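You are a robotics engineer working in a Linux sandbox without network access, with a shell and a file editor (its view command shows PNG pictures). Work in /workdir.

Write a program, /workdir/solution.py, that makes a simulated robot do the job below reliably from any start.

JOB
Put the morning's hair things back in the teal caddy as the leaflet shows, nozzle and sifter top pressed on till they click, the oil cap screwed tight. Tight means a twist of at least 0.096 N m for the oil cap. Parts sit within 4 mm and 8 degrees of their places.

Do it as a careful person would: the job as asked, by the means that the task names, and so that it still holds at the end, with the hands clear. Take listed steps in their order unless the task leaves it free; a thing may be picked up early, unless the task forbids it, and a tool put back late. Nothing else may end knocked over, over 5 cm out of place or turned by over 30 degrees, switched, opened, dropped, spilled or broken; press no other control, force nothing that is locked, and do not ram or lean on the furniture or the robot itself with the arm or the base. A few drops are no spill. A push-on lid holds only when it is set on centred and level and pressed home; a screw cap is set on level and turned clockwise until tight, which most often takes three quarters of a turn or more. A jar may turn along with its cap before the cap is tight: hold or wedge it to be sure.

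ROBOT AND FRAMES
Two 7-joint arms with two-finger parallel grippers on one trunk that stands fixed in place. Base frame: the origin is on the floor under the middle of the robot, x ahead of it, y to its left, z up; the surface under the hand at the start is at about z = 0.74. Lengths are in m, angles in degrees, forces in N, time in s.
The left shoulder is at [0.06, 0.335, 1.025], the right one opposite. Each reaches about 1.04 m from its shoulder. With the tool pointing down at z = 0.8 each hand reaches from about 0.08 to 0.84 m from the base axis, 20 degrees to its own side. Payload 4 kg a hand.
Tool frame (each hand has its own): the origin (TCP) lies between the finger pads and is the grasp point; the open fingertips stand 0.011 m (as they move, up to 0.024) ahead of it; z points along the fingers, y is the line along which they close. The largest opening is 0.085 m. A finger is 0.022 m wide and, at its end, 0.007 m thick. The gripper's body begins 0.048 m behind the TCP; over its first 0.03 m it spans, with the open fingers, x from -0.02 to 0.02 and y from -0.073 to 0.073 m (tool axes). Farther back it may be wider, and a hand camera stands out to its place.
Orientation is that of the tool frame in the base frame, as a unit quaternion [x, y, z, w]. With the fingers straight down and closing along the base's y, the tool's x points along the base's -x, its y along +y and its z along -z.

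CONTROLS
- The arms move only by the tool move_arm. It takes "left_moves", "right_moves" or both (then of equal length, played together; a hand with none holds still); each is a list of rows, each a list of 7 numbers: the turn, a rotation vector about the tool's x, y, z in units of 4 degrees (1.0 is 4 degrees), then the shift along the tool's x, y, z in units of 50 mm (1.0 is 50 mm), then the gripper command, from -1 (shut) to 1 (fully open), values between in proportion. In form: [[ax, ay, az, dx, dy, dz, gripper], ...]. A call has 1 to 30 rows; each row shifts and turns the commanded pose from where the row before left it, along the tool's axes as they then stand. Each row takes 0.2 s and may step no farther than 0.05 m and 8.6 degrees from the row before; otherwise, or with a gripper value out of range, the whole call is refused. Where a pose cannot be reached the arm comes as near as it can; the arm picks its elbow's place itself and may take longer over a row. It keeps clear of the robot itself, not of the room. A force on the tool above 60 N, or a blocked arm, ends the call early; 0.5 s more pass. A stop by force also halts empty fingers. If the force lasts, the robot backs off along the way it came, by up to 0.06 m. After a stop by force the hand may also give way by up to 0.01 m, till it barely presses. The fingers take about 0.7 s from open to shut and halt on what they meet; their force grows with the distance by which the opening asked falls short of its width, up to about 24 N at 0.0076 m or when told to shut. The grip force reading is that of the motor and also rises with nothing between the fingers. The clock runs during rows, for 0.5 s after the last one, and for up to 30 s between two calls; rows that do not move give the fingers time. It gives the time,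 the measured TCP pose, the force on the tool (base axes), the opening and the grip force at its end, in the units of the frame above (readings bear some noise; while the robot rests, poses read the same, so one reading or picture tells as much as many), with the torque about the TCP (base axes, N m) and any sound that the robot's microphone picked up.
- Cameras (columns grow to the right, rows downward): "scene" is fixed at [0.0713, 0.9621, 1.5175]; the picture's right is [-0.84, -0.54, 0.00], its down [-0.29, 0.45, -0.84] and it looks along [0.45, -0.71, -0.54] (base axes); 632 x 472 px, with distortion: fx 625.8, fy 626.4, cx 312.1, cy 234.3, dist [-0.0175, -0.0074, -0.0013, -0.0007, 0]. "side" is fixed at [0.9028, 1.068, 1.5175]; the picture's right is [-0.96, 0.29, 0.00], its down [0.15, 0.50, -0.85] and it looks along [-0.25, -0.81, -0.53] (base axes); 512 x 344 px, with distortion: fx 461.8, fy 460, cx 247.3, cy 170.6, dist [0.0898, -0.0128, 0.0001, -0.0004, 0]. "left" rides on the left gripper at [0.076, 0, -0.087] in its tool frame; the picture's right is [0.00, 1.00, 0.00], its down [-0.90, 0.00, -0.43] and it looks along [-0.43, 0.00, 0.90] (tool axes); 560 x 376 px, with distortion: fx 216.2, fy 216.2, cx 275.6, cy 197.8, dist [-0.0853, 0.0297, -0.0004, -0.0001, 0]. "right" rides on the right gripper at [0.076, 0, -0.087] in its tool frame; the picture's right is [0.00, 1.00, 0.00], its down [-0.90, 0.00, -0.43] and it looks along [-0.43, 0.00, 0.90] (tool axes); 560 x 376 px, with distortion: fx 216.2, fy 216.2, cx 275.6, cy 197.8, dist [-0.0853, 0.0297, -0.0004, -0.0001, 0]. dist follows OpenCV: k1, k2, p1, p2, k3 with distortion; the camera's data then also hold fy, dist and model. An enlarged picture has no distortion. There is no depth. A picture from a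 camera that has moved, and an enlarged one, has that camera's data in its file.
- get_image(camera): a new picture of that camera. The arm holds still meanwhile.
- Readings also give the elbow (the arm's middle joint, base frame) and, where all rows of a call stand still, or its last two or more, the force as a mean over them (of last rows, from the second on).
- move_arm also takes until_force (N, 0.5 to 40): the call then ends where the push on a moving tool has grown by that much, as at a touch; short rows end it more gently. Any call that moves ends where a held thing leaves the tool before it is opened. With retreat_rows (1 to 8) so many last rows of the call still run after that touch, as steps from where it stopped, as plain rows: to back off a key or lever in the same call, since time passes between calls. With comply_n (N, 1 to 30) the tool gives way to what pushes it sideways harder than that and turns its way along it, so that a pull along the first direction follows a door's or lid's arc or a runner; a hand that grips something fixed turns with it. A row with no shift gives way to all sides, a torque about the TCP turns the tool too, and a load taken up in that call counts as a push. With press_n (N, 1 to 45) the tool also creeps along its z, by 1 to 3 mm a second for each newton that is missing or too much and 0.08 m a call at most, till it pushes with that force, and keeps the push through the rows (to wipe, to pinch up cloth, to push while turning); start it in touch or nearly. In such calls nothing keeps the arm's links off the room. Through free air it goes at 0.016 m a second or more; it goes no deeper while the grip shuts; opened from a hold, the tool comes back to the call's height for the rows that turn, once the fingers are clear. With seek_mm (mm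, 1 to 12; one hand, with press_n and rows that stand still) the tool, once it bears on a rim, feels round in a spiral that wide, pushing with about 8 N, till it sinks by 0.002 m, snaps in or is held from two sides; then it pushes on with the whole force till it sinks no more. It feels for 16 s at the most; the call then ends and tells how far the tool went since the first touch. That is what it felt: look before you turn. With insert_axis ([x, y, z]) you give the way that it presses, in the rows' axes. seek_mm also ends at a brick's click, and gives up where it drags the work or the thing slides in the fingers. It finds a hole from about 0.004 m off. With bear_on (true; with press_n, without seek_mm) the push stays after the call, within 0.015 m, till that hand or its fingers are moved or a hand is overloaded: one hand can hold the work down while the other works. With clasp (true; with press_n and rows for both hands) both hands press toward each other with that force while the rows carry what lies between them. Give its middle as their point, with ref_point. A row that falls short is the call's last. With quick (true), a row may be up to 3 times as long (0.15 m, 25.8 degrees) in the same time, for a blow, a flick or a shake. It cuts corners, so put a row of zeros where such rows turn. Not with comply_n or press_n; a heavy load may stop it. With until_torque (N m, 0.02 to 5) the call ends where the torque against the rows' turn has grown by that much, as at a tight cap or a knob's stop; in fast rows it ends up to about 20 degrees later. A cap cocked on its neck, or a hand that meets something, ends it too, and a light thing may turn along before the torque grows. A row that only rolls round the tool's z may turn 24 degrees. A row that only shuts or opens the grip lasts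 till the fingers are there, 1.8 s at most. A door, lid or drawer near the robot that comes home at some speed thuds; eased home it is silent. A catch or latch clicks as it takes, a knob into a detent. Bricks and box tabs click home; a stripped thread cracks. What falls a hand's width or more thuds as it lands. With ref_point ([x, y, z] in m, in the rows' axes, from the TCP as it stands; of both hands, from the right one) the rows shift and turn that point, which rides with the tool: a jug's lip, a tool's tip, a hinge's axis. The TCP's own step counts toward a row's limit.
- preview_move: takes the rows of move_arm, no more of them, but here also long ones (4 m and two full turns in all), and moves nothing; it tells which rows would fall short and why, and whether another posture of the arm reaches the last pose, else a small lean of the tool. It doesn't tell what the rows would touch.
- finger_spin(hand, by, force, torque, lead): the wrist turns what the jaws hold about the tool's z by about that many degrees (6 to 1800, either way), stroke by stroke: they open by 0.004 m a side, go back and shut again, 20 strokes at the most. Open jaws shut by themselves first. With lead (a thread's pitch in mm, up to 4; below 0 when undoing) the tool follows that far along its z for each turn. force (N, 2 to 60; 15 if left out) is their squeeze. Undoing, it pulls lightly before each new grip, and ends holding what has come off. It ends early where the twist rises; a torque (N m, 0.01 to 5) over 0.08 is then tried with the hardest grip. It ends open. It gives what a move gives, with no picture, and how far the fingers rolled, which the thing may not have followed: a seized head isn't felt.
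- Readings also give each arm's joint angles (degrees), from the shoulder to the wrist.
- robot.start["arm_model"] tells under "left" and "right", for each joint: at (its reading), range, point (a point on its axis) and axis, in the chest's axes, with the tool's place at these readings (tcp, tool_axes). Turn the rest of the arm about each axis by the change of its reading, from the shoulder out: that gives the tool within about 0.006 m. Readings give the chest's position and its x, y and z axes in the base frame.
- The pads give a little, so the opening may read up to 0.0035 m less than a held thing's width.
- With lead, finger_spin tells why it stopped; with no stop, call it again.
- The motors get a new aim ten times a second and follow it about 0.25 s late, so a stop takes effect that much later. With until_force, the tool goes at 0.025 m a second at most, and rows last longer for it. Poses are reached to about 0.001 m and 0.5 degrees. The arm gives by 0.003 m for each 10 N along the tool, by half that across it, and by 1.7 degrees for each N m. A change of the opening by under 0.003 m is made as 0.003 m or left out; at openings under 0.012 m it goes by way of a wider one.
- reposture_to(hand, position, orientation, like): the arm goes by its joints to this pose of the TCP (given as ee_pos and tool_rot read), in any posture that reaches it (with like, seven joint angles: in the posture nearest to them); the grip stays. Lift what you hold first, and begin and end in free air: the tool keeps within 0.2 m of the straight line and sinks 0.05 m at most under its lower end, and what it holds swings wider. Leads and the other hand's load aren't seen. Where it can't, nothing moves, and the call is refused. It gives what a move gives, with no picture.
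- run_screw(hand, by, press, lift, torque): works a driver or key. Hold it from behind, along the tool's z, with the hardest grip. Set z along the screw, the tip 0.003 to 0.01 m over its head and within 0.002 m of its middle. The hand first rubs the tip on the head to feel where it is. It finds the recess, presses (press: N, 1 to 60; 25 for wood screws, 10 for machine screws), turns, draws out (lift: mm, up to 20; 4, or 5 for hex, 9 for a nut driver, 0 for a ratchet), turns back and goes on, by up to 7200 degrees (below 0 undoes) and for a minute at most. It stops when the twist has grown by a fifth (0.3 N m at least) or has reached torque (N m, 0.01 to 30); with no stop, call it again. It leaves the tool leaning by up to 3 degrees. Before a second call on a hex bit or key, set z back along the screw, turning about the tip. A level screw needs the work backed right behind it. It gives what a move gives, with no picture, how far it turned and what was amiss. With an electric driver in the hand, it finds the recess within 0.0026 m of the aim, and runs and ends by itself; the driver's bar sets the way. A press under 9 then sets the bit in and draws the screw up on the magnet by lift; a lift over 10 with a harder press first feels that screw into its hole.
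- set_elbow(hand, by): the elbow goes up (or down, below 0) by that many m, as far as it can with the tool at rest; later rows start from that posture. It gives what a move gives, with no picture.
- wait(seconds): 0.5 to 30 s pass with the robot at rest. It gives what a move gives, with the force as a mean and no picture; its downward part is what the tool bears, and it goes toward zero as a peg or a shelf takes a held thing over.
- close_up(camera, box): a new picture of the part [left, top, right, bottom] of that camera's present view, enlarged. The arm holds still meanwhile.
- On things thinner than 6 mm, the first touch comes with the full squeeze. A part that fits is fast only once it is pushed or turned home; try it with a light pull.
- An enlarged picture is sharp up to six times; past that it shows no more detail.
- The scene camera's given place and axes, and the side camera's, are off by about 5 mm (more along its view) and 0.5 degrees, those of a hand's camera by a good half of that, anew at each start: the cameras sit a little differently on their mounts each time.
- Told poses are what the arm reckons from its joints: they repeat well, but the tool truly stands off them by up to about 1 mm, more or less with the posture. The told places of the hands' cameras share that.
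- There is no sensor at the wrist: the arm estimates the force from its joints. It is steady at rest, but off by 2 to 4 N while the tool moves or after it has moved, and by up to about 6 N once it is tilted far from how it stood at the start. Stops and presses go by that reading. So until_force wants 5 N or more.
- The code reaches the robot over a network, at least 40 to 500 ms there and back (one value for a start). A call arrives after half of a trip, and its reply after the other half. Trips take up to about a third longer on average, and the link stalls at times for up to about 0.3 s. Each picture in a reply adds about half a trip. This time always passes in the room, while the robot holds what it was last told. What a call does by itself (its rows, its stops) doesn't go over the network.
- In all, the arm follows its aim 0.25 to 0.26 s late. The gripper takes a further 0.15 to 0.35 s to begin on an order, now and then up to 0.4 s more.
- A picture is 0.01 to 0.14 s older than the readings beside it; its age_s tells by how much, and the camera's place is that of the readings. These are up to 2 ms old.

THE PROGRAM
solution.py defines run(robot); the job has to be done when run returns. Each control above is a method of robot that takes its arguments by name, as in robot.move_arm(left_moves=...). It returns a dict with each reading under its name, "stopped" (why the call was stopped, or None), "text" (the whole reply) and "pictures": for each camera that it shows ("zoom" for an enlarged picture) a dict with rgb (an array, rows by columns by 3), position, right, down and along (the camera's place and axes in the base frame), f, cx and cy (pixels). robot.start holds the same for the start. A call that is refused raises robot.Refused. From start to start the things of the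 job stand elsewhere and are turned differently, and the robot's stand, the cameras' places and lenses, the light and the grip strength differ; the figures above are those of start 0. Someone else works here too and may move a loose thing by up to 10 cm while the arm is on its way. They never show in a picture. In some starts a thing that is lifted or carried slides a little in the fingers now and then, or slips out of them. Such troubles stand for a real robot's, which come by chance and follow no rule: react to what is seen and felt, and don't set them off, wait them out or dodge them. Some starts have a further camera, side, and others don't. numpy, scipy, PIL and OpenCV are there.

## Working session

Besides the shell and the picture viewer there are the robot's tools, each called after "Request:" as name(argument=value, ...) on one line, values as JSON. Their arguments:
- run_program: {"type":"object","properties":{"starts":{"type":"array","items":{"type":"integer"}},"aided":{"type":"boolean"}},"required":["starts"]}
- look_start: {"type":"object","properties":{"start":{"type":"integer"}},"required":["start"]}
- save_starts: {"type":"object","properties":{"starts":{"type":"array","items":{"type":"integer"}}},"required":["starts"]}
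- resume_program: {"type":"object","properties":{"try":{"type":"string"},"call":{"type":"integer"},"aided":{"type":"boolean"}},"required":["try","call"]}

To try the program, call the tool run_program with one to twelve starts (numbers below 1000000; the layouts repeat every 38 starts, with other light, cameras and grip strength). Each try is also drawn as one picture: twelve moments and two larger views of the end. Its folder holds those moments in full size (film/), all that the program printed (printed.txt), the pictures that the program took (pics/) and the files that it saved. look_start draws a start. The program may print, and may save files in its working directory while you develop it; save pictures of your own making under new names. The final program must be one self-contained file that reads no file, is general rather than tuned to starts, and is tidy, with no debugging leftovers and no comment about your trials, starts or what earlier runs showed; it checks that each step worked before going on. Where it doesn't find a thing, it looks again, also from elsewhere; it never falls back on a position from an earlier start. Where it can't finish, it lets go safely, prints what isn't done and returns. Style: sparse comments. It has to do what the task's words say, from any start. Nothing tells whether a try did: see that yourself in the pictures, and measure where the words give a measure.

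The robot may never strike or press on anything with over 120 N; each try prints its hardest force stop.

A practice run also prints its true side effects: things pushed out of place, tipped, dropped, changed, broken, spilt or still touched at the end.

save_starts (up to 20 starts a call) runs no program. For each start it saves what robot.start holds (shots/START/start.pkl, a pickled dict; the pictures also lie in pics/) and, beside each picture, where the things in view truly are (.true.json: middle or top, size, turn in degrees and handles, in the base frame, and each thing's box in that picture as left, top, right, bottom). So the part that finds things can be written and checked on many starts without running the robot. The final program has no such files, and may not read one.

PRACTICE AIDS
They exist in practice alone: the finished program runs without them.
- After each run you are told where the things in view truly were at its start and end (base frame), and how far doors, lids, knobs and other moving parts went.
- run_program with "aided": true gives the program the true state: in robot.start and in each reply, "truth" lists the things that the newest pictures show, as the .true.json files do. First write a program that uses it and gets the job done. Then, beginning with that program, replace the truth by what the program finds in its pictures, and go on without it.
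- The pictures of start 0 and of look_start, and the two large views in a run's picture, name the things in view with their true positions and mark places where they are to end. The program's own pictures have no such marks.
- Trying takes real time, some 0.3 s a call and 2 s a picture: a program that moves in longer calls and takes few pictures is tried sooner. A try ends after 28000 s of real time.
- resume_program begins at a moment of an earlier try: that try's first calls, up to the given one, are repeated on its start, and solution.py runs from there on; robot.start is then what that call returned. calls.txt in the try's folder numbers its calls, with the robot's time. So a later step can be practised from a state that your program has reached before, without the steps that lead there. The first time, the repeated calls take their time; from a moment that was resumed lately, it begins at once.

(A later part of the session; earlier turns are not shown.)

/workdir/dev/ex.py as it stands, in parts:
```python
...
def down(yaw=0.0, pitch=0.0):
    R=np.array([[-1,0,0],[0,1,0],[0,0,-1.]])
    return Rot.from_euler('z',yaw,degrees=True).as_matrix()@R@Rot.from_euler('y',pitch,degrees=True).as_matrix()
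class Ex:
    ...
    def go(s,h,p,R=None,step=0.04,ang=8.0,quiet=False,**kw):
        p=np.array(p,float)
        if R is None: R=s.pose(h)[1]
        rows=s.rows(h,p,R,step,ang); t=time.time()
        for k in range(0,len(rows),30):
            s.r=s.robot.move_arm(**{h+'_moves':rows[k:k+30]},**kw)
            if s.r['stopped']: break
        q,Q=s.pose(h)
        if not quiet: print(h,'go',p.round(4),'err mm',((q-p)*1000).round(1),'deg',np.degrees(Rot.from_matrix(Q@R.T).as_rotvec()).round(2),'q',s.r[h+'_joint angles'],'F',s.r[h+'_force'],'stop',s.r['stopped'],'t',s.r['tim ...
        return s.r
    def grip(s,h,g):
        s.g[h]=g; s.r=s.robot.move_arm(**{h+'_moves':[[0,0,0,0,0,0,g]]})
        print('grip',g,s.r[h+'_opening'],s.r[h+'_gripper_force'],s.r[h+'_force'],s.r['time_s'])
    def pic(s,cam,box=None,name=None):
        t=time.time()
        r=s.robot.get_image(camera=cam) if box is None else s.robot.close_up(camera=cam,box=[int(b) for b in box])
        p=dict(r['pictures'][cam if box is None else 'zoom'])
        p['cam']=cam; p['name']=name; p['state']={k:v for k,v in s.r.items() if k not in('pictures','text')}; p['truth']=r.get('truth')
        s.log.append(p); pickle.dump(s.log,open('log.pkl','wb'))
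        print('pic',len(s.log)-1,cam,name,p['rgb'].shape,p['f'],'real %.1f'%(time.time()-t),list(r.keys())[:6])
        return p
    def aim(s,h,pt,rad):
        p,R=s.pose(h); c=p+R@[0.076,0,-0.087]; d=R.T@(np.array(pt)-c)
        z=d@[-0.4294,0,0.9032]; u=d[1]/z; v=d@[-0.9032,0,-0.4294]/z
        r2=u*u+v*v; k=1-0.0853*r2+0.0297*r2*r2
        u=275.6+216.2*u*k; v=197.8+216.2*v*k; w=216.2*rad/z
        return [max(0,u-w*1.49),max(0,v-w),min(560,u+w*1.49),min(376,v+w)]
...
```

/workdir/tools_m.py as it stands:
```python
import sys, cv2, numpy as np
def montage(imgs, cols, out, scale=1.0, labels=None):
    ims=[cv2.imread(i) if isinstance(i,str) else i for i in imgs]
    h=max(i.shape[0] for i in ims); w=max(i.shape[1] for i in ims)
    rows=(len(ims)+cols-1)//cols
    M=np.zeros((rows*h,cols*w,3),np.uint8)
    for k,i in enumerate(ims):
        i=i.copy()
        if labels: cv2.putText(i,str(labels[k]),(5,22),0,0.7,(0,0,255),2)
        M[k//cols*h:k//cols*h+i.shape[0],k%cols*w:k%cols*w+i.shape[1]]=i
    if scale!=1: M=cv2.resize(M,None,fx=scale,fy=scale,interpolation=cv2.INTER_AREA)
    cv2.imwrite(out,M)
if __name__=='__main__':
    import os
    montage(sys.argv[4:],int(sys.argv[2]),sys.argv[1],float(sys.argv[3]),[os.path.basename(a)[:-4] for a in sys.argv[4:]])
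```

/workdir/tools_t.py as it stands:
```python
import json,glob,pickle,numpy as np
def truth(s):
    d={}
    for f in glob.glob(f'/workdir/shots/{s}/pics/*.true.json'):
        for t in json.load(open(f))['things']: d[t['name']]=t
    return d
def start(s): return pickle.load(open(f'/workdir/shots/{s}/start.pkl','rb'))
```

```bash
cd /workdir; cat > dev/geo.py <<'EOF'
import numpy as np, cv2, pickle
from scipy.spatial.transform import Rotation as Rot
from scipy.optimize import least_squares
def frame(R=np.eye(3), p=(0,0,0)):
    T=np.eye(4); T[:3,:3]=R; T[:3,3]=p; return T
def rotv(v): return Rot.from_rotvec(v).as_matrix()
def rz(a): return rotv([0,0,np.radians(a)])
def apply(T,P): return np.asarray(P)@T[:3,:3].T+T[:3,3]
def loft(rings):
    rings=np.asarray(rings,float); m,n=rings.shape[:2]
    V=np.vstack([rings.reshape(-1,3),rings[0].mean(0),rings[-1].mean(0)])
    i=np.arange(n); j=(i+1)%n; F=[np.c_[j,i,np.full(n,m*n)],np.c_[(m-1)*n+i,(m-1)*n+j,np.full(n,m*n+1)]]
    for k in range(m-1):
        F+=[np.c_[k*n+i,k*n+j,k*n+n+j],np.c_[k*n+i,k*n+n+j,k*n+n+i]]
    return V/1000,np.vstack(F)
def lathe(profile,x=0,y=0,n=40,sy=1):
    a=np.arange(n)*2*np.pi/n
    return loft([np.c_[x+r*np.cos(a),y+r*np.sin(a),np.full(n,z)] for r,z in profile])
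def block(profile,x=0,y=0,rad=0):
    rings=[]
    for a,b,z in profile:
        if rad:
            t=np.radians([0,30,60,90]); P=np.vstack([np.c_[sx*(a-rad)+rad*np.cos(t+k*np.pi/2),sy*(b-rad)+rad*np.sin(t+k*np.pi/2)] for k,(sx,sy) in enumerate([(1,1),(-1,1),(-1,-1),(1,-1)])])
        else: P=np.array([(a,b),(-a,b),(-a,-b),(a,-b)])
        rings.append(np.c_[P+[x,y],np.full(len(P),z)])
    return loft(rings)
class Mesh:
    def __init__(s,*parts):
        off=np.cumsum([0]+[len(v) for v,f in parts])
        s.V=np.vstack([v for v,f in parts]); s.F=np.vstack([f+o for (v,f),o in zip(parts,off)])
        N=np.cross(s.V[s.F[:,1]]-s.V[s.F[:,0]],s.V[s.F[:,2]]-s.V[s.F[:,0]]); s.N=N/np.linalg.norm(N,axis=1)[:,None]
        E=np.sort(np.vstack([s.F[:,[0,1]],s.F[:,[1,2]],s.F[:,[2,0]]]),1); o=np.lexsort(E.T)
        s.E=E[o[::2]]; s.sides=(o%len(s.F)).reshape(-1,2)
        s.sharp=(s.N[s.sides[:,0]]*s.N[s.sides[:,1]]).sum(1)<0.85
class View:
    def __init__(s,p,mount=np.zeros(6)):
        s.rgb=p['rgb']; s.f=np.array([p['f'],p.get('fy',p['f'])]); s.c=np.array([p['cx'],p['cy']]); s.dist=p.get('dist')
        s.told=frame(Rot.from_matrix(np.c_[p['right'],p['down'],p['along']]).as_matrix(),p['position']); s.set(mount)
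        s.img=cv2.GaussianBlur(np.log(s.rgb.astype(np.float32)+25),(0,0),0.8); s.cam=p.get('cam')
    def set(s,m): s.T=s.told@frame(rotv(m[3:]),m[:3])
    def project(s,P):
        Q=(np.asarray(P)-s.T[:3,3])@s.T[:3,:3]; u=Q[...,:2]/np.maximum(Q[...,2:],1e-3)
        if s.dist is not None:
            k1,k2,p1,p2,_=s.dist; r2=(u*u).sum(-1,keepdims=True); x,y=u[...,:1],u[...,1:]
            u=u*(1+k1*r2+k2*r2*r2)+np.concatenate([2*p1*x*y+p2*(r2+2*x*x),p1*(r2+2*y*y)+2*p2*x*y],-1)
        return u*s.f+s.c
    def ray(s,uv):
        u=(np.asarray(uv,float).reshape(-1,2)-s.c)/s.f
        if s.dist is not None: u=cv2.undistortPoints(u[:,None],np.eye(3),np.array(s.dist))[:,0]
        return np.c_[u,np.ones(len(u))]@s.T[:3,:3].T
    def on_plane(s,uv,z):
        d=s.ray(uv); return s.T[:3,3]+d*((z-s.T[2,3])/d[:,2:])
def hidden(eye,P,mesh,T,slack=0.0008):
    e=apply(np.linalg.inv(T),eye); Q=apply(np.linalg.inv(T),P)-e
    tri=mesh.V[mesh.F]-e; tri=tri[(mesh.N*tri[:,0]).sum(1)<-1e-6]
    M=np.linalg.inv(tri.transpose(0,2,1)).astype(np.float32); Q=(Q*(1-slack/np.linalg.norm(Q,axis=1))[:,None]).astype(np.float32).T
    a,b,c=M[:,0]@Q,M[:,1]@Q,M[:,2]@Q
    return ((a>1e-4)&(b>1e-4)&(c>-1e-4)&(a+b+c>1)).any(0)
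def samples(view,mesh,T,gap=4):
    eye=view.T[:3,3]; V=apply(T,mesh.V)
    front=((mesh.N@T[:3,:3].T)*(V[mesh.F[:,0]]-eye)).sum(1)<0; f=front[mesh.sides]
    idx=np.nonzero((f[:,0]!=f[:,1])|(mesh.sharp&f.all(1)))[0]
    uv=view.project(V); d=uv[mesh.E[idx,1]]-uv[mesh.E[idx,0]]; L=np.linalg.norm(d,axis=1).clip(1e-6,2000)
    cum=np.cumsum(L); at=np.arange(gap/2,cum[-1],gap); k=np.searchsorted(cum,at); t=1-(cum[k]-at)/L[k]
    E=mesh.E[idx[k]]; P=V[E[:,0]]*(1-t[:,None])+V[E[:,1]]*t[:,None]
    n=np.c_[d[k,1],-d[k,0]]/L[k,None]; u=view.project(P); h,w=view.rgb.shape[:2]
    ok=(u>3).all(1)&(u<[w-4,h-4]).all(1); ok[ok]=~hidden(eye,P[ok],mesh,T)
    return E[ok],t[ok],u[ok],n[ok]
def response(view,u,n,reach,step=0.5):
    s=np.arange(-reach-1,reach+1.01,step); tang=np.c_[-n[:,1],n[:,0]]; I=0
    for k in (-1.5,0,1.5):
        X=((u+k*tang)[:,None]+s[None,:,None]*n[:,None]).astype(np.float32)
        I=I+cv2.remap(view.img,X[...,0],X[...,1],cv2.INTER_CUBIC,borderMode=cv2.BORDER_REPLICATE)/3
    return s[1:-1],np.linalg.norm(I[:,2:]-I[:,:-2],axis=2)/(2*step)
def peaks(view,u,n,reach,floor=0.025):
    s,g=response(view,u,n,reach); c=g[:,1:-1]; pk=(c>g[:,:-2])&(c>=g[:,2:])&(c>floor)
    sc=np.where(pk,np.minimum(c,0.12)*np.exp(-0.5*(s[1:-1]/(reach*0.5))**2),0); j=sc.argmax(1); i=np.arange(len(u))
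    a,b,c=g[i,j],g[i,j+1],g[i,j+2]
    return s[j+1]+0.25*(a-c)/np.minimum(a-2*b+c,-1e-9), pk[i,j]
def draw(view,mesh,T,scale=2,crop=None):
    im=cv2.resize(view.rgb[...,::-1],None,fx=scale,fy=scale,interpolation=cv2.INTER_CUBIC)
    E,t,u,n=samples(view,mesh,T); o,ok=peaks(view,u,n,2)
    for p,k in zip(u,ok): cv2.circle(im,tuple(np.round(((p+0.5)*scale-0.5)*16).astype(int)),14,(255,0,0) if k else (0,0,255),-1,cv2.LINE_AA,4)
    return im
def shapefit(views,build,x0,free,reaches=(8,6,4,3,2,2,1.5),prior=None,verbose=True):
    """build(x dict, view)->(mesh,T,mount)"""
    x=dict(x0)
    for reach in reaches:
        obs=[]
        for v in views:
            m,T,mt=build(x,v); v.set(mt); E,t,u,n=samples(v,m,T); o,ok=peaks(v,u,n,reach)
            obs.append((E[ok],t[ok,None],(u+o[:,None]*n)[ok],n[ok],ok.mean()))
        def res(z):
            y=dict(x); y.update(zip(free,z)); r=[]
            for v,(E,t,u,n,_) in zip(views,obs):
                m,T,mt=build(y,v); v.set(mt); P=apply(T,m.V[E[:,0]]*(1-t)+m.V[E[:,1]]*t); r.append(((v.project(P)-u)*n).sum(1))
            return np.concatenate(r)
        z=np.array([x[k] for k in free],float); z0=np.array([x0[k] for k in free],float); r=res(z)
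        J=np.array([(res(z+0.01*e)-r)/0.01 for e in np.eye(len(z))]).T; dz=np.zeros(len(z)); pw=np.array([(prior or {}).get(k,0.3) for k in free])**2
        for it in range(8):
            w=1/(1+((r+J@dz)/(reach*0.3))**2); dz=-np.linalg.solve(J.T@(J*w[:,None])+np.diag(pw),J.T@(w*r)+pw*(z-z0))
        x.update(zip(free,z+dz)); r=res(z+dz)
    if verbose: print('mad %.2f'%np.median(np.abs(r)),'found',[round(float(o[4]),2) for o in obs]); print({k:round(float(x[k]),2) for k in free})
    return x
EOF
cat > dev/fit_caddy.py <<'EOF'
import sys; sys.path.insert(0,'/workdir/dev'); sys.path.insert(0,'/workdir')
from geo import *
from tools_m import montage
log=pickle.load(open('/workdir/runs/004_start0/log.pkl','rb'))
V=[View(p) for p in log[1:8]]
from functools import lru_cache
def caddy(x):
    def well(k,sq):
        a,b,h=x[k+'a'],x.get(k+'b',x[k+'a']),x[k+'h']; w=x[k+'w']; c=x['ch']; f=x['top']
        pr=[(w,f),(w,h),(c,h),(0,h-x['chz']),(0,x['floor'])]
        return block([(a+d,b+d,z) for d,z in pr],x[k+'x'],x[k+'y']) if sq else lathe([(a+d,z) for d,z in pr],x[k+'x'],x[k+'y'])
    return Mesh(block([(x['A'],x['B'],2),(x['A'],x['B'],x['top']-1)],rad=2),well('b',1),well('j',0),well('s',0),well('t',0),well('c',1))
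cache={}
def build(x,v):
    key=tuple(val for k,val in x.items() if k[0] not in 'mp')
    if key not in cache:
        if len(cache)>60: cache.clear()
        cache[key]=caddy(x)
    return cache[key],frame(rz(x['pyaw']),[x['px']/1000,x['py']/1000,0.74+x['pz']/1000]),np.array([x['m0']/1000,x['m1']/1000,x['m2']/1000,*np.radians([x['m3'],x['m4'],x['m5']])])
if __name__=='__main__':
    v=V[4]; T=frame(rz(102),[0.627,0.087,0.74])
    for n,uv,z in (('b',(231,66),.785),('j',(231,191),.775),('s',(241,316),.785),('t',(350,112),.809),('c',(353,261),.80)):
        print(n,apply(np.linalg.inv(T),v.on_plane([uv],z))*1000)
    x=dict(px=627,py=87,pz=0,pyaw=102,m0=0,m1=0,m2=0,m3=0,m4=0,m5=0,A=120,B=70,top=14,floor=14,ch=1.5,chz=1.5,
     bx=-75,by=-35,ba=21.5,bh=44,bw=4,jx=0,jy=-35,ja=28,jh=34,jw=4,sx=75,sy=-35,sa=22.5,sh=44,sw=4,tx=-45,ty=35,ta=10,th=69,tw=4,cx=45,cy=35,ca=13,cb=4,chh=0,cw=4)
    x['ch_']=0
EOF
sed -i "s/x\['ch'\]/x['k']/; s/x\['chz'\]/x['kz']/; s/ch=1.5,chz=1.5/k=1.5,kz=1.5/; s/chh=0/ch=59/" dev/fit_caddy.py
cat >> dev/fit_caddy.py <<'EOF'
    montage([draw(v,*build(x,v)[:2],scale=1.5) for v in (V[0],V[2],V[4],V[6])],2,'/workdir/tmp/a.png')
EOF
python3 dev/fit_caddy.py
```

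```text
b [[-79.3448826  -27.27369841  45.        ]]
j [[  1.11605967 -31.54060697  35.        ]]
s [[ 81.98575781 -26.99566013  45.        ]]
t [[-42.91866895  43.7471861   69.        ]]
c [[46.10982538 43.9888569  60.        ]]
```

View /workdir/tmp/a.png

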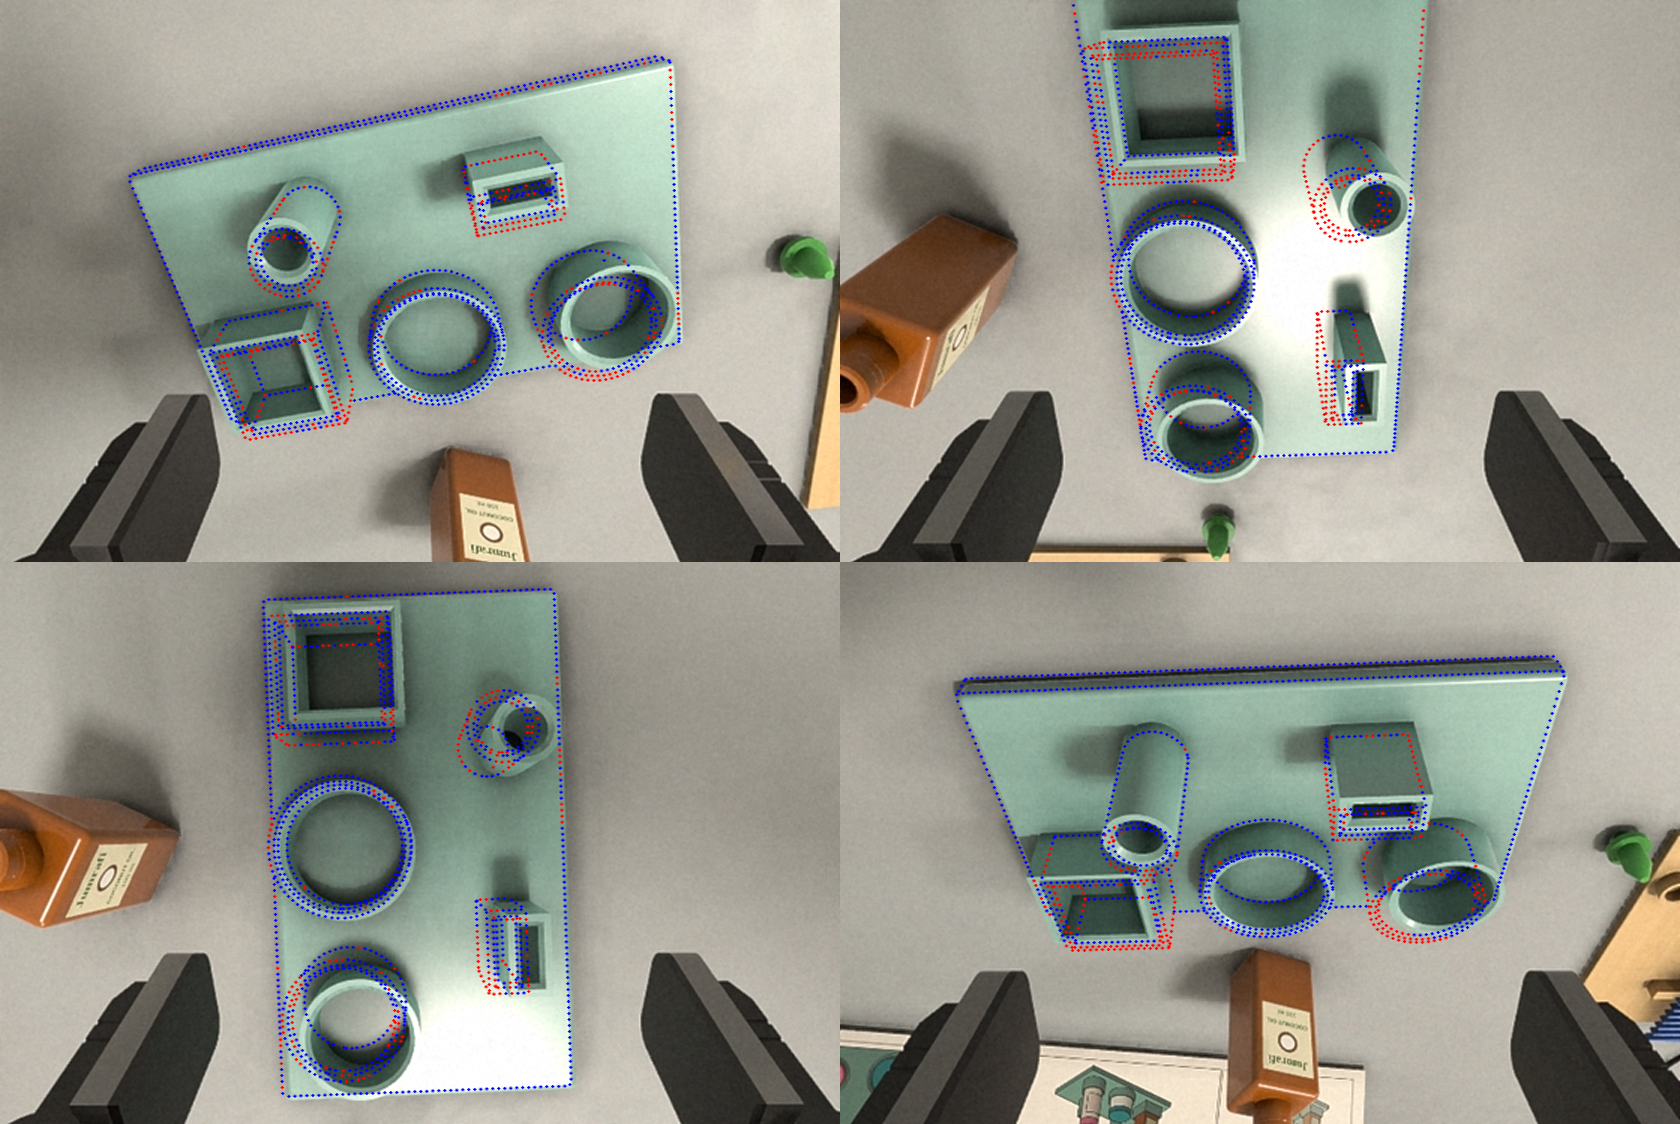

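```bash
cd /workdir; python3 - <<'EOF'
import sys; sys.path.insert(0,'/workdir/dev')
from fit_caddy import *
x=dict(px=627,py=87,pz=0,pyaw=102,m0=0,m1=0,m2=0,m3=0,m4=0,m5=0,A=120,B=70,top=14,floor=14,k=2,kz=2,
     bx=-80,by=-30,ba=21,bh=44,bw=4.5,jx=0,jy=-34,ja=27,jh=34,jw=4.5,sx=80,sy=-30,sa=22,sh=44,sw=4.5,tx=-45,ty=41,ta=9,th=69,tw=4.5,cx=45,cy=41,ca=13,cb=4,ch=59,cw=4.5)
x=shapefit(V,build,x,'px py pyaw m0 m1 m2 m3 m4 m5 bx by jx jy sx sy tx ty cx cy bh jh sh ch'.split(),reaches=(6,5,4,3,3))
x=shapefit(V,build,x,[k for k in x if k not in('pz','A')],reaches=(3,3,2,2,2,1.5,1.5))
pickle.dump(x,open('tmp/caddy_x.pkl','wb'))
montage([draw(v,*build(x,v)[:2],scale=1.5) for v in (V[0],V[2],V[3],V[6])],2,'/workdir/tmp/a.png')
EOF
```

```text
mad 0.80 found [0.98, 0.97, 0.96, 0.98, 0.98, 0.98, 0.99]
{'px': 627.36, 'py': 87.44, 'pyaw': 101.63, 'm0': -0.18, 'm1': -2.99, 'm2': 0.71, 'm3': -0.43, 'm4': -0.19, 'm5': 0.42, 'bx': -82.42, 'by': -30.35, 'jx': -2.17, 'jy': -34.66, 'sx': 79.85, 'sy': -30.13, 'tx': -45.19, 'ty': 42.03, 'cx': 43.95, 'cy': 42.66, 'bh': 42.28, 'jh': 33.06, 'sh': 41.9, 'ch': 60.3}
mad 0.34 found [0.9, 0.87, 0.86, 0.87, 0.9, 0.88, 0.93]
{'px': 627.2, 'py': 86.89, 'pyaw': 102.01, 'm0': -2.52, 'm1': -3.28, 'm2': 1.19, 'm3': -0.36, 'm4': 0.18, 'm5': 0.1, 'B': 69.7, 'top': 13.66, 'floor': 13.8, 'k': 1.76, 'kz': 1.95, 'bx': -82.27, 'by': -30.02, 'ba': 20.71, 'bh': 41.92, 'bw': 4.24, 'jx': -2.58, 'jy': -34.65, 'ja': 27.31, 'jh': 32.48, 'jw': 4.15, 'sx': 80.03, 'sy': -30.38, 'sa': 22.05, 'sh': 40.39, 'sw': 4.66, 'tx': -45.19, 'ty': 42.33, 'ta': 8.75, 'th': 69.19, 'tw': 4.62, 'cx': 45.07, 'cy': 42.43, 'ca': 11.83, 'cb': 3.77, 'ch': 59.28, 'cw': 5.05}
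```

View /workdir/tmp/a.png

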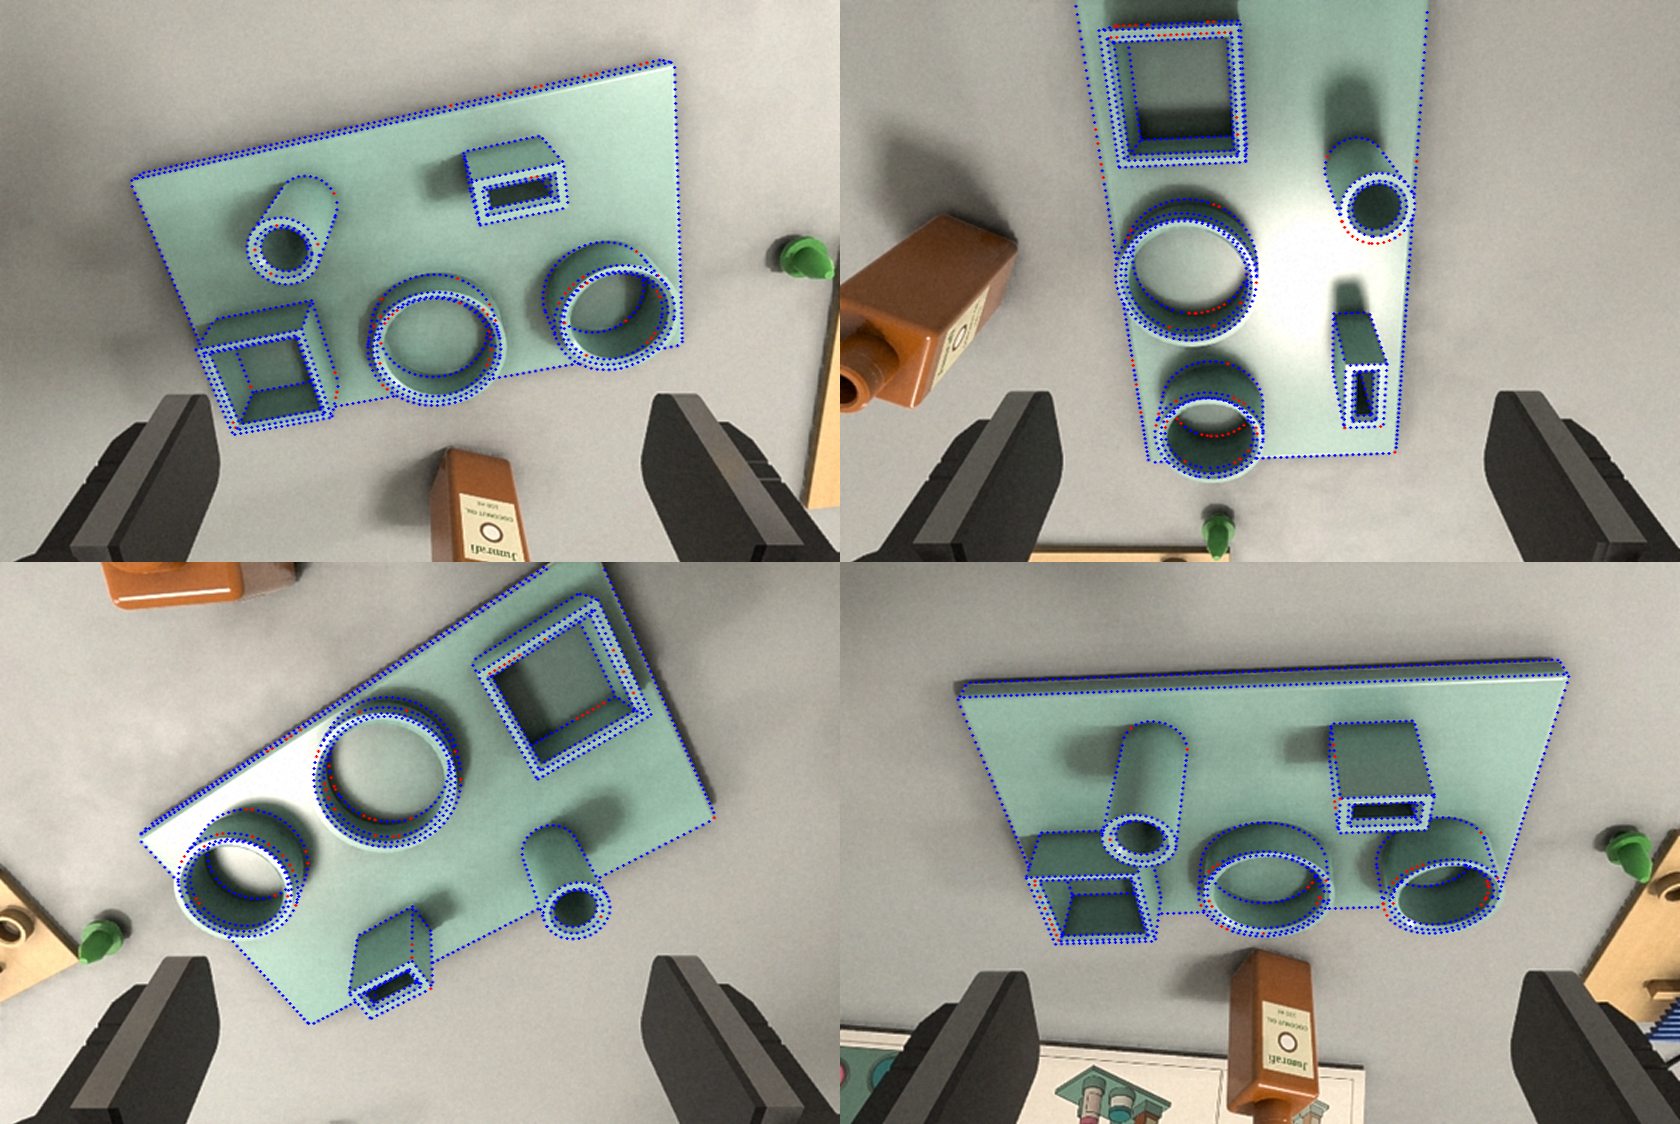

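```bash
cd /workdir; cat > dev/kin.py <<'EOF'
import numpy as np
from geo import *
class Chain:
    def __init__(s,m,chest):
        s.at=np.radians(m['at']); s.lo,s.hi=np.radians(m['range']).T
        s.P=apply(chest,m['point']); A=np.array(m['axis'])@chest[:3,:3].T; s.A=A/np.linalg.norm(A,axis=1)[:,None]
        s.K=np.array([np.cross(np.eye(3),a) for a in s.A]); s.K2=s.K@s.K
        s.tool=chest@frame(Rot.from_matrix(np.array(m['tool_axes']).T).as_matrix(),m['tcp'])
    def fk(s,q):
        d=(q-s.at)[:,None,None]; M=np.zeros((7,4,4)); M[:,3,3]=1
        M[:,:3,:3]=R=np.eye(3)+np.sin(d)*s.K+(1-np.cos(d))*s.K2; M[:,:3,3]=s.P-np.einsum('kij,kj->ki',R,s.P)
        for k in range(1,7): M[k]=M[k-1]@M[k]
        T=M[6]@s.tool; P=np.einsum('kij,kj->ki',M[:,:3,:3],s.P)+M[:,:3,3]; A=np.einsum('kij,kj->ki',M[:,:3,:3],s.A)
        return T,P,np.vstack([np.cross(A,T[:3,3]-P).T,A.T])
    def ik(s,G,q,it=12):
        for _ in range(it):
            T,P,J=s.fk(q); e=np.r_[G[:3,3]-T[:3,3],Rot.from_matrix(G[:3,:3]@T[:3,:3].T).as_rotvec()]
            if np.abs(e).max()<2e-4: break
            dq=J.T@np.linalg.solve(J@J.T+1e-4*np.eye(6),e); q=np.clip(q+dq/max(1,np.abs(dq).max()/0.4),s.lo,s.hi)
        return q,np.abs(e).max()
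EOF
python3 - <<'EOF'
import sys; sys.path.insert(0,'/workdir/dev')
from kin import *
from tools_t import *
np.set_printoptions(precision=1,suppress=True,linewidth=200)
s=start(0); ch=frame(np.array(s['chest axes']).T,s['chest position'])
C={h:Chain(s['arm_model'][h],ch) for h in('left','right')}
for run in ('004','005'):
  log=pickle.load(open(f'runs/{run}_start0/log.pkl','rb'))
  prev={h:np.radians(s[h+'_joint angles']) for h in C}
  for p in log:
    h=p['cam']
    if h not in C: continue
    st=p['state']; q=np.radians(st[h+'_joint angles']); T,P,J=C[h].fk(q)
    if np.allclose(q,prev[h],atol=0.01): continue
    T0=C[h].fk(prev[h])[0]; qq=prev[h]; rv=Rot.from_matrix(T0[:3,:3].T@T[:3,:3]).as_rotvec()
    for t in np.linspace(0,1,21)[1:]: qq,e=C[h].ik(frame(T0[:3,:3]@rotv(rv*t),T0[:3,3]*(1-t)+T[:3,3]*t),qq)
    print(h,'fk err',(T[:3,3]-st[h+'_ee_pos'])*1000,'q',np.degrees(q),'pred-q',np.degrees(qq-q),'elbow',P[3]*100,'wrist',P[5]*100); prev[h]=q
v=View(s['pictures']['right']); print(v.on_plane([(107,42),(205,42),(500,40),(160,325),(300,288)],0.74)*1000)
EOF
```

```text
left fk err [ 0.1  0.1 -0.9] q [ 11.6  36.5 -26.   67.3  15.4  79.6 144. ] pred-q [ 0.1 -0.1  0.3  0.  -0.2 -0.   0.1] elbow [ 30.4  28.6 136.5] wrist [ 55.1  10.  130.9]
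left fk err [ 0.2  0.6 -0.4] q [ 12.9  44.5 -24.8  65.   17.8  74.  143.8] pred-q [ 0.1 -0.1  0.3  0.  -0.2 -0.   0.2] elbow [ 34.7  27.1 132.7] wrist [ 58.8   8.7 124.2]
left fk err [-0.5  0.6 -0.4] q [ 20.1  46.2 -14.5  59.5  10.6  75.4 101.8] pred-q [ 0.2 -0.   0.4  0.  -0.3 -0.   0.2] elbow [ 34.6  23.1 131.7] wrist [ 59.8   6.  123.9]
left fk err [ 0.1 -0.4  0.4] q [25.1 51.6 -2.8 46.6  2.1 81.9 53.1] pred-q [ 0.2 -0.   0.5  0.  -0.4 -0.   0.2] elbow [ 36.1  19.5 128.6] wrist [ 63.5   4.8 124.2]
left fk err [0.1 0.5 0.3] q [26.2 54.5 10.7 40.5 -8.6 85.4  0.7] pred-q [-0.6 -0.  -1.8 -0.   1.5 -0.1 -0.6] elbow [ 37.   18.4 126.8] wrist [ 66.4   7.4 124.2]
left fk err [-0.4  0.3 -0.5] q [ -0.9  40.2 -17.6  77.  -14.5  55.3  75.7] pred-q [ 0.4 -0.1  0.8  0.  -0.7  0.1  0.5] elbow [ 33.   34.  134.7] wrist [ 59.8  24.6 121.4]
left fk err [-0.2  0.3 -0.7] q [ 11.2  72.7 -24.    7.1   2.  115.9 123.3] pred-q [-0.  -0.1  0.3  0.2 -0.3 -0.1  0. ] elbow [ 45.4  25.8 115.2] wrist [ 75.2  17.7 121.4]
left fk err [ 0.1  0.3 -0. ] q [ 28.   28.1 -15.2  97.4  32.   46.5 109.1] pred-q [-0.6  0.1 -1.  -0.   0.6  0.2 -0.5] elbow [ 23.6  24.3 139.7] wrist [ 41.1   5.  122. ]
left fk err [ 0.3  0.4 -0.6] q [ 25.6  32.7 -15.6  85.3  38.3  44.5 119.4] pred-q [ 0.3 -0.1  0.6  0.  -0.4 -0.2  0.3] elbow [ 26.6  23.8 138. ] wrist [ 46.7   4.1 123.9]
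left fk err [-0.2 -0.  -0.2] q [ 14.4  39.  -16.3  81.9  31.9  41.3 134.2] pred-q [-1.4  0.4 -2.5 -0.1  2.4  0.7 -1.6] elbow [ 31.6  27.  135.3] wrist [ 54.4  11.5 120. ]
left fk err [-0.   0.1 -0.6] q [ 21.   71.4  -9.6   2.4  13.5 102.3 103.4] pred-q [-0.1 -0.4  0.5  0.9 -0.5 -0.5 -0.1] elbow [ 43.4  19.3 116. ] wrist [ 71.2   7.7 124.9]
left fk err [-0.2  0.3  0.2] q [  3.6  32.2  -6.9 116.1  45.9   9.9 127.6] pred-q [ 0.6 -0.1  0.9  0.  -2.  -0.3  1.9] elbow [ 28.3  32.2 138.1] wrist [ 44.3  27.1 111.5]
left fk err [-0.2  0.8 -0.3] q [ 2.6 45.3 -8.3 76.8  7.3 58.3 97.3] pred-q [-0.6  0.1 -1.2 -0.   1.   0.1 -0.7] elbow [ 35.8  32.2 132.1] wrist [ 61.9  26.  115.7]
left fk err [-0.  -0.2 -0.3] q [-25.4  50.6 -84.5 145.2  93.8  67.   56.5] pred-q [ 93.7 -28.  138.4  -0.2 -34.4 -78.6  42. ] elbow [ 34.5  47.8 129.7] wrist [ 24.8  23.4 112.4]
left fk err [-0.2 -0.3 -0.1] q [-29.3  54.  -79.1 113.3  58.9  68.3  35.7] pred-q [-0.1  0.4 -0.4 -0.   0.3  0.4 -0.3] elbow [ 34.8  50.4 127.7] wrist [ 42.5  22.1 116.5]
left fk err [-0.1  0.2  0.1] q [-46.3  69.4 -81.4 101.3  92.5  63.8 121.7] pred-q [ 0.2 -1.7  2.1  0.  -1.3 -2.3 -0. ] elbow [ 32.3  62.1 117.9] wrist [ 51.3  37.8 112. ]
left fk err [ 0.2  0.  -0. ] q [-26.9  78.8 -79.5  31.8  55.4  99.  103.1] pred-q [-0.   0.1 -0.3  0.   0.3  0.1 -0.1] elbow [ 42.2  52.6 111.3] wrist [ 73.4  50.  114.1]
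right fk err [ 0.   0.6 -0.4] q [ -4.9  23.1 -45.9 115.7  54.1  38.9 103.3] pred-q [-5.6  3.2 -8.8 -0.2  5.2  4.2 -4.4] elbow [ 22.  -35.1 141.3] wrist [ 36.1 -15.4 121.3]
right fk err [-0.2 -0.3 -0.6] q [ -15.2   81.2 -121.1   81.3   88.9  117.4  175.4] pred-q [ -5.8 -13.1  20.2  -0.2 -16.4 -18.8  -0.4] elbow [ 45.7 -45.3 109.4] wrist [ 54.6 -20.5 126.6]
right fk err [ 0.3  0.1 -0.4] q [-21.9  47.5 -86.7 133.5  84.4  68.   66.9] pred-q [  8.8  32.3 -27.1   0.2   3.6  44.8  -5.2] elbow [ 34.  -45.4 131.4] wrist [ 28.1 -18.5 116.2]
right fk err [ 0.2  0.  -0.3] q [ -21.5   85.6 -120.    96.5   82.6  117.4  175.3] pred-q [ -4.9  -9.9  12.9  -0.2  -8.2 -14.4  -0.3] elbow [ 44.5 -49.7 106.2] wrist [ 49.8 -23.1 122.1]
right fk err [-0.3  0.3 -0.1] q [ -27.9   76.6 -108.1   94.1   80.5  100.2  166. ] pred-q [  4.3   8.6 -11.6   0.1   8.2  12.8  -1.8] elbow [ 41.4 -53.3 112.8] wrist [ 51.2 -25.  122.4]
right fk err [-0.2  0.5 -0.2] q [ -24.8   86.  -118.4   88.2   90.7  112.5  175.5] pred-q [-3.1 -6.3  9.2 -0.1 -7.  -9.3 -0.5] elbow [ 43.5 -51.9 106. ] wrist [ 54.8 -27.1 121.5]
right fk err [-0.2 -0.7 -0.2] q [ -29.6   77.4 -105.9  101.6   91.7   94.   127. ] pred-q [  4.4   9.6 -11.7   0.1   8.1  14.2   0.8] elbow [ 40.9 -54.4 112.2] wrist [ 48.4 -24.8 119.7]
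right fk err [ 0.2  0.5 -0.2] q [ -25.    81.7 -111.3   78.6   90.8  103.7  175.7] pred-q [-1.2 -3.   4.8 -0.  -4.1 -4.3 -0.7] elbow [ 43.1 -51.8 109.1] wrist [ 59.1 -27.9 121.7]
[[ 301.8 -565.9  740. ]
 [ 305.5 -392.7  740. ]
 [ 300.   121.   740. ]
 [1073.5 -656.   740. ]
 [ 890.2 -200.9  740. ]]
```

```bash
cd /workdir; cat >> dev/ex.py <<'EOF'

from kin import *
class Ex2(Ex):
    def __init__(s,robot,model=None):
        super().__init__(robot); st=robot.start; ch=frame(np.array(st['chest axes']).T,st['chest position'])
        m=st.get('arm_model') or model
        s.C={h:Chain(m[h],ch) for h in s.g}; s.cmd={h:Ex.pose(s,h) for h in s.g}
    def pose(s,h): return s.cmd[h]
    def meas(s,h): return Ex.pose(s,h)
    def show(s,h,tag):
        p,R=s.cmd[h]; q,Q=s.meas(h)
        print(tag,h,p.round(4),'err',((q-p)*1000).round(1),np.degrees(Rot.from_matrix(Q@R.T).as_rotvec()).round(2),'q',s.r[h+'_joint angles'],'F',s.r[h+'_force'],'M',s.r[h+'_wrist_torque'],'open',s.r[h+'_opening'],s.r['stopped'],'t',s.r['time_s'], [l for l in s.r['text'].split('\n') if not l.startswith(('left_','right_','time_s','chest','left joints','right joints'))])
    def go(s,h,p,R=None,step=0.04,ang=8.0,**kw):
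        p=np.array(p,float)
        if R is None: R=s.pose(h)[1]
        rows=s.rows(h,p,R,step,ang)
        for k in range(0,len(rows),30):
            s.r=s.robot.move_arm(**{h+'_moves':rows[k:k+30]},**kw)
            if s.r['stopped']: break
        s.cmd[h]=(p,R); s.show(h,'go')
        if s.r['stopped'] or 'press_n' in kw: s.cmd[h]=s.meas(h)
        return s.r
    def posture(s,h,p,R):
        C=s.C[h]; best=None; rng=np.random.default_rng(0); G=frame(R,p)
        az=-np.arctan2(p[1]-C.P[0][1],p[0]-C.P[0][0])*(1 if h=='left' else -1)
        for q7 in (-120,0,120):
            for q5 in (-50,0,50):
                q=np.radians([0,40,0,70,q5,70,q7]); q[0]=az
                q,e=C.ik(G,q,40)
                if e>1e-3: continue
                c=np.sum(np.maximum(0,np.radians(25)-np.minimum(q-C.lo,C.hi-q))**2)*10+q[2]**2+0.1*q[4]**2
                if best is None or c<best[0]: best=(c,q)
        return None if best is None else best[1]
    def jump(s,h,p,R):
        p=np.array(p,float); q=s.posture(h,p,R)
        if q is None: print('no posture',p); return False
        t=time.time()
        try: s.r=s.robot.reposture_to(hand=h,position=[float(v) for v in p],orientation=[float(v) for v in Rot.from_matrix(R).as_quat()],like=[float(v) for v in np.degrees(q)])
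        except s.robot.Refused as e: print('refused',e); return False
        s.cmd[h]=(p,R); print('like',np.degrees(q).round(1),'real %.1f'%(time.time()-t)); s.show(h,'jump'); return True
EOF
cat > solution.py <<'EOF'
import sys,os; sys.path.insert(0,'/workdir/dev')
from ex import *
def run(robot):
    e=Ex2(robot)
    W={'b':(-82,-30,30),'j':(-2,-34,25),'s':(80,-30,30),'t':(-45,42,50),'c':(45,42,45)}
    T=frame(rz(102),[0.627,0.087,0.74])
    for yaw,pit,p in ((0,0,[0.55,0.087,0.9]),(100,0,[0.62,0.03,0.91]),(190,0,[0.68,0.1,0.92]),(270,0,[0.63,0.15,0.92]),(0,-25,[0.5,0.087,0.88])):
        if yaw==270: e.jump('left',np.array(p)+[0,0,0.06],down(yaw,pit))
        if pit: e.jump('left',np.array(p)+[0,0,0.1],down(yaw,pit))
        e.go('left',p,down(yaw,pit))
        for k,w in W.items(): e.pic('left',e.aim('left',apply(T,np.array(w)/1000),0.045),'caddy')
        e.go('left',np.array(p)+[0,0,0.05])
    e.go('left',[0.45,0.2,1.0],down(0))
    Rs=np.array([[0,0,-1],[-1,0,0],[0,1,0.]]).T
    Rs=rz(90)@down(0,-70)
    e.jump('right',[0.45,-0.08,1.05],Rs)
    for yaw in (0,90,180):
        e.go('left',[0.45,0.2,1.0],down(yaw))
        e.pic('right',name='grip')
        e.pic('right',e.aim('right',[0.45,0.2,1.09],0.14),'grip')
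    e.go('left',[0.45,0.2,1.0],down(90))
    for g in (1,0.5,0,-0.5,-0.8,-1):
        e.grip('left',g); e.pic('right',e.aim('right',[0.45,0.2,1.03],0.07),'grip'); e.pic('left',name='fingers')
EOF
```

```text
(no output)
```

Request:
run_program(starts=[0])

```text
start 0: the program ran to its end; ended at 72 s after 67 calls; force stops 0; side effects: none; picture: runs/006_start0/film.png
truly, at the start (base frame, m): hair care caddy middle [0.627, 0.087, 0.774], turned 102.0 degrees; coconut oil bottle middle [0.769, 0.115, 0.794], turned 74.0 degrees; powder shaker middle [0.601, -0.155, 0.798], turned 78.0 degrees; hair band jar middle [0.74, -0.357, 0.769], turned 13.0 degrees; small hairbrush middle [0.7, -0.231, 0.752], turned -85.0 degrees; wide-tooth comb middle [0.691, 0.378, 0.759], turned -81.0 degrees; dripper nozzle middle [0.623, 0.27, 0.754], turned 124.0 degrees; oil cap middle [0.427, 0.232, 0.762], turned 159.0 degrees; sifter top middle [0.522, -0.184, 0.75], turned 13.0 degrees; wooden rest middle [0.694, 0.355, 0.748], turned -81.0 degrees; medium heated roller middle [0.638, 0.51, 0.771], turned 90.0 degrees
truly, at the end (base frame, m): hair care caddy middle [0.627, 0.087, 0.774], turned 102.0 degrees; coconut oil bottle middle [0.769, 0.115, 0.794], turned 74.0 degrees; powder shaker middle [0.601, -0.155, 0.798], turned 78.0 degrees; hair band jar middle [0.74, -0.357, 0.769], turned 13.0 degrees; small hairbrush middle [0.7, -0.231, 0.752], turned -85.0 degrees; wide-tooth comb middle [0.691, 0.378, 0.759], turned -81.0 degrees; dripper nozzle middle [0.623, 0.27, 0.754], turned 124.0 degrees; oil cap middle [0.427, 0.232, 0.762], turned 159.0 degrees; sifter top middle [0.522, -0.184, 0.75], turned 13.0 degrees; wooden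 rest middle [0.694, 0.355, 0.748], turned -81.0 degrees; medium heated roller middle [0.638, 0.51, 0.771], turned 90.0 degrees
0.6 -0.1  0.1] [0.24 0.08 0.  ] q [17.5, 16.7, -1.0, 95.4, 0.5, 68.0, 71.3] F [-1.0, -0.4, 0.0] M [-0.01, -0.21, 0.06] open 0.0853 None t 54.5 []
pic 27 right grip (376, 560, 3) 216.2 real 1.1 ['stopped', 'text', 'taken', 'pictures']
pic 28 right grip (375, 560, 3) 508.9 real 1.0 ['stopped', 'text', '2.35 times; it has an f, cx and cy of its own', 'pictures']
go left [0.45 0.2  1.  ] err [ 0.4 -0.1  0.4] [-0.11  0.    0.  ] q [30.6, 16.6, 16.4, 96.0, -5.1, 68.1, -12.9] F [-0.7, 2.1, -0.6] M [-0.3, -0.05, 0.12] open 0.0853 None t 58.1 []
pic 29 right grip (376, 560, 3) 216.2 real 1.3 ['stopped', 'text', 'taken', 'pictures']
pic 30 right grip (375, 560, 3) 508.9 real 0.9 ['stopped', 'text', '2.35 times; it has an f, cx and cy of its own', 'pictures']
go left [0.45 0.2  1.  ] err [ 0.2 -0.3  0.2] [ 0.08 -0.08  0.  ] q [17.5, 16.6, -1.1, 95.5, 0.5, 67.8, 71.2] F [-0.7, 0.4, 0.3] M [-0.06, -0.06, -0.04] open 0.0853 None t 61.6 []
grip 1 0.0853 0.0 [-0.7, 0.3, 0.2] 62.5
pic 31 right grip (375, 560, 3) 1031.1 real 1.6 ['stopped', 'text', '4.77 times; it has an f, cx and cy of its own', 'pictures']
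pic 32 left fingers (376, 560, 3) 216.2 real 1.0 ['stopped', 'text', 'taken', 'pictures']
grip 0.5 0.0645 0.0 [-0.7, 0.1, 0.3] 64.1
pic 33 right grip (375, 560, 3) 1031.1 real 1.2 ['stopped', 'text', '4.77 times; it has an f, cx and cy of its own', 'pictures']
pic 34 left fingers (376, 560, 3) 216.2 real 0.8 ['stopped', 'text', 'taken', 'pictures']
grip 0 0.0424 0.1 [-0.6, 0.0, 0.3] 66.0
pic 35 right grip (375, 560, 3) 1031.1 real 0.8 ['stopped', 'text', '4.77 times; it has an f, cx and cy of its own', 'pictures']
pic 36 left fingers (376, 560, 3) 216.2 real 1.1 ['stopped', 'text', 'taken', 'pictures']
grip -0.5 0.0212 0.1 [-0.6, 0.1, 0.3] 68.1
pic 37 right grip (375, 560, 3) 1031.1 real 0.9 ['stopped', 'text', '4.77 times; it has an f, cx and cy of its own', 'pictures']
pic 38 left fingers (376, 560, 3) 216.2 real 0.9 ['stopped', 'text', 'taken', 'pictures']
grip -0.8 0.0084 0.1 [-0.6, 0.1, 0.2] 69.6
pic 39 right grip (375, 560, 3) 1031.1 real 1.1 ['stopped', 'text', '4.77 times; it has an f, cx and cy of its own', 'pictures']
pic 40 left fingers (376, 560, 3) 216.2 real 0.7 ['stopped', 'text', 'taken', 'pictures']
grip -1 0.0 19.7 [-0.6, 0.2, 0.3] 71.3
pic 41 right grip (375, 560, 3) 1031.1 real 0.8 ['stopped', 'text', '4.77 times; it has an f, cx and cy of its own', 'pictures']
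pic 42 left fingers (376, 560, 3) 216.2 real 0.8 ['stopped', 'text', 'taken', 'pictures']
```

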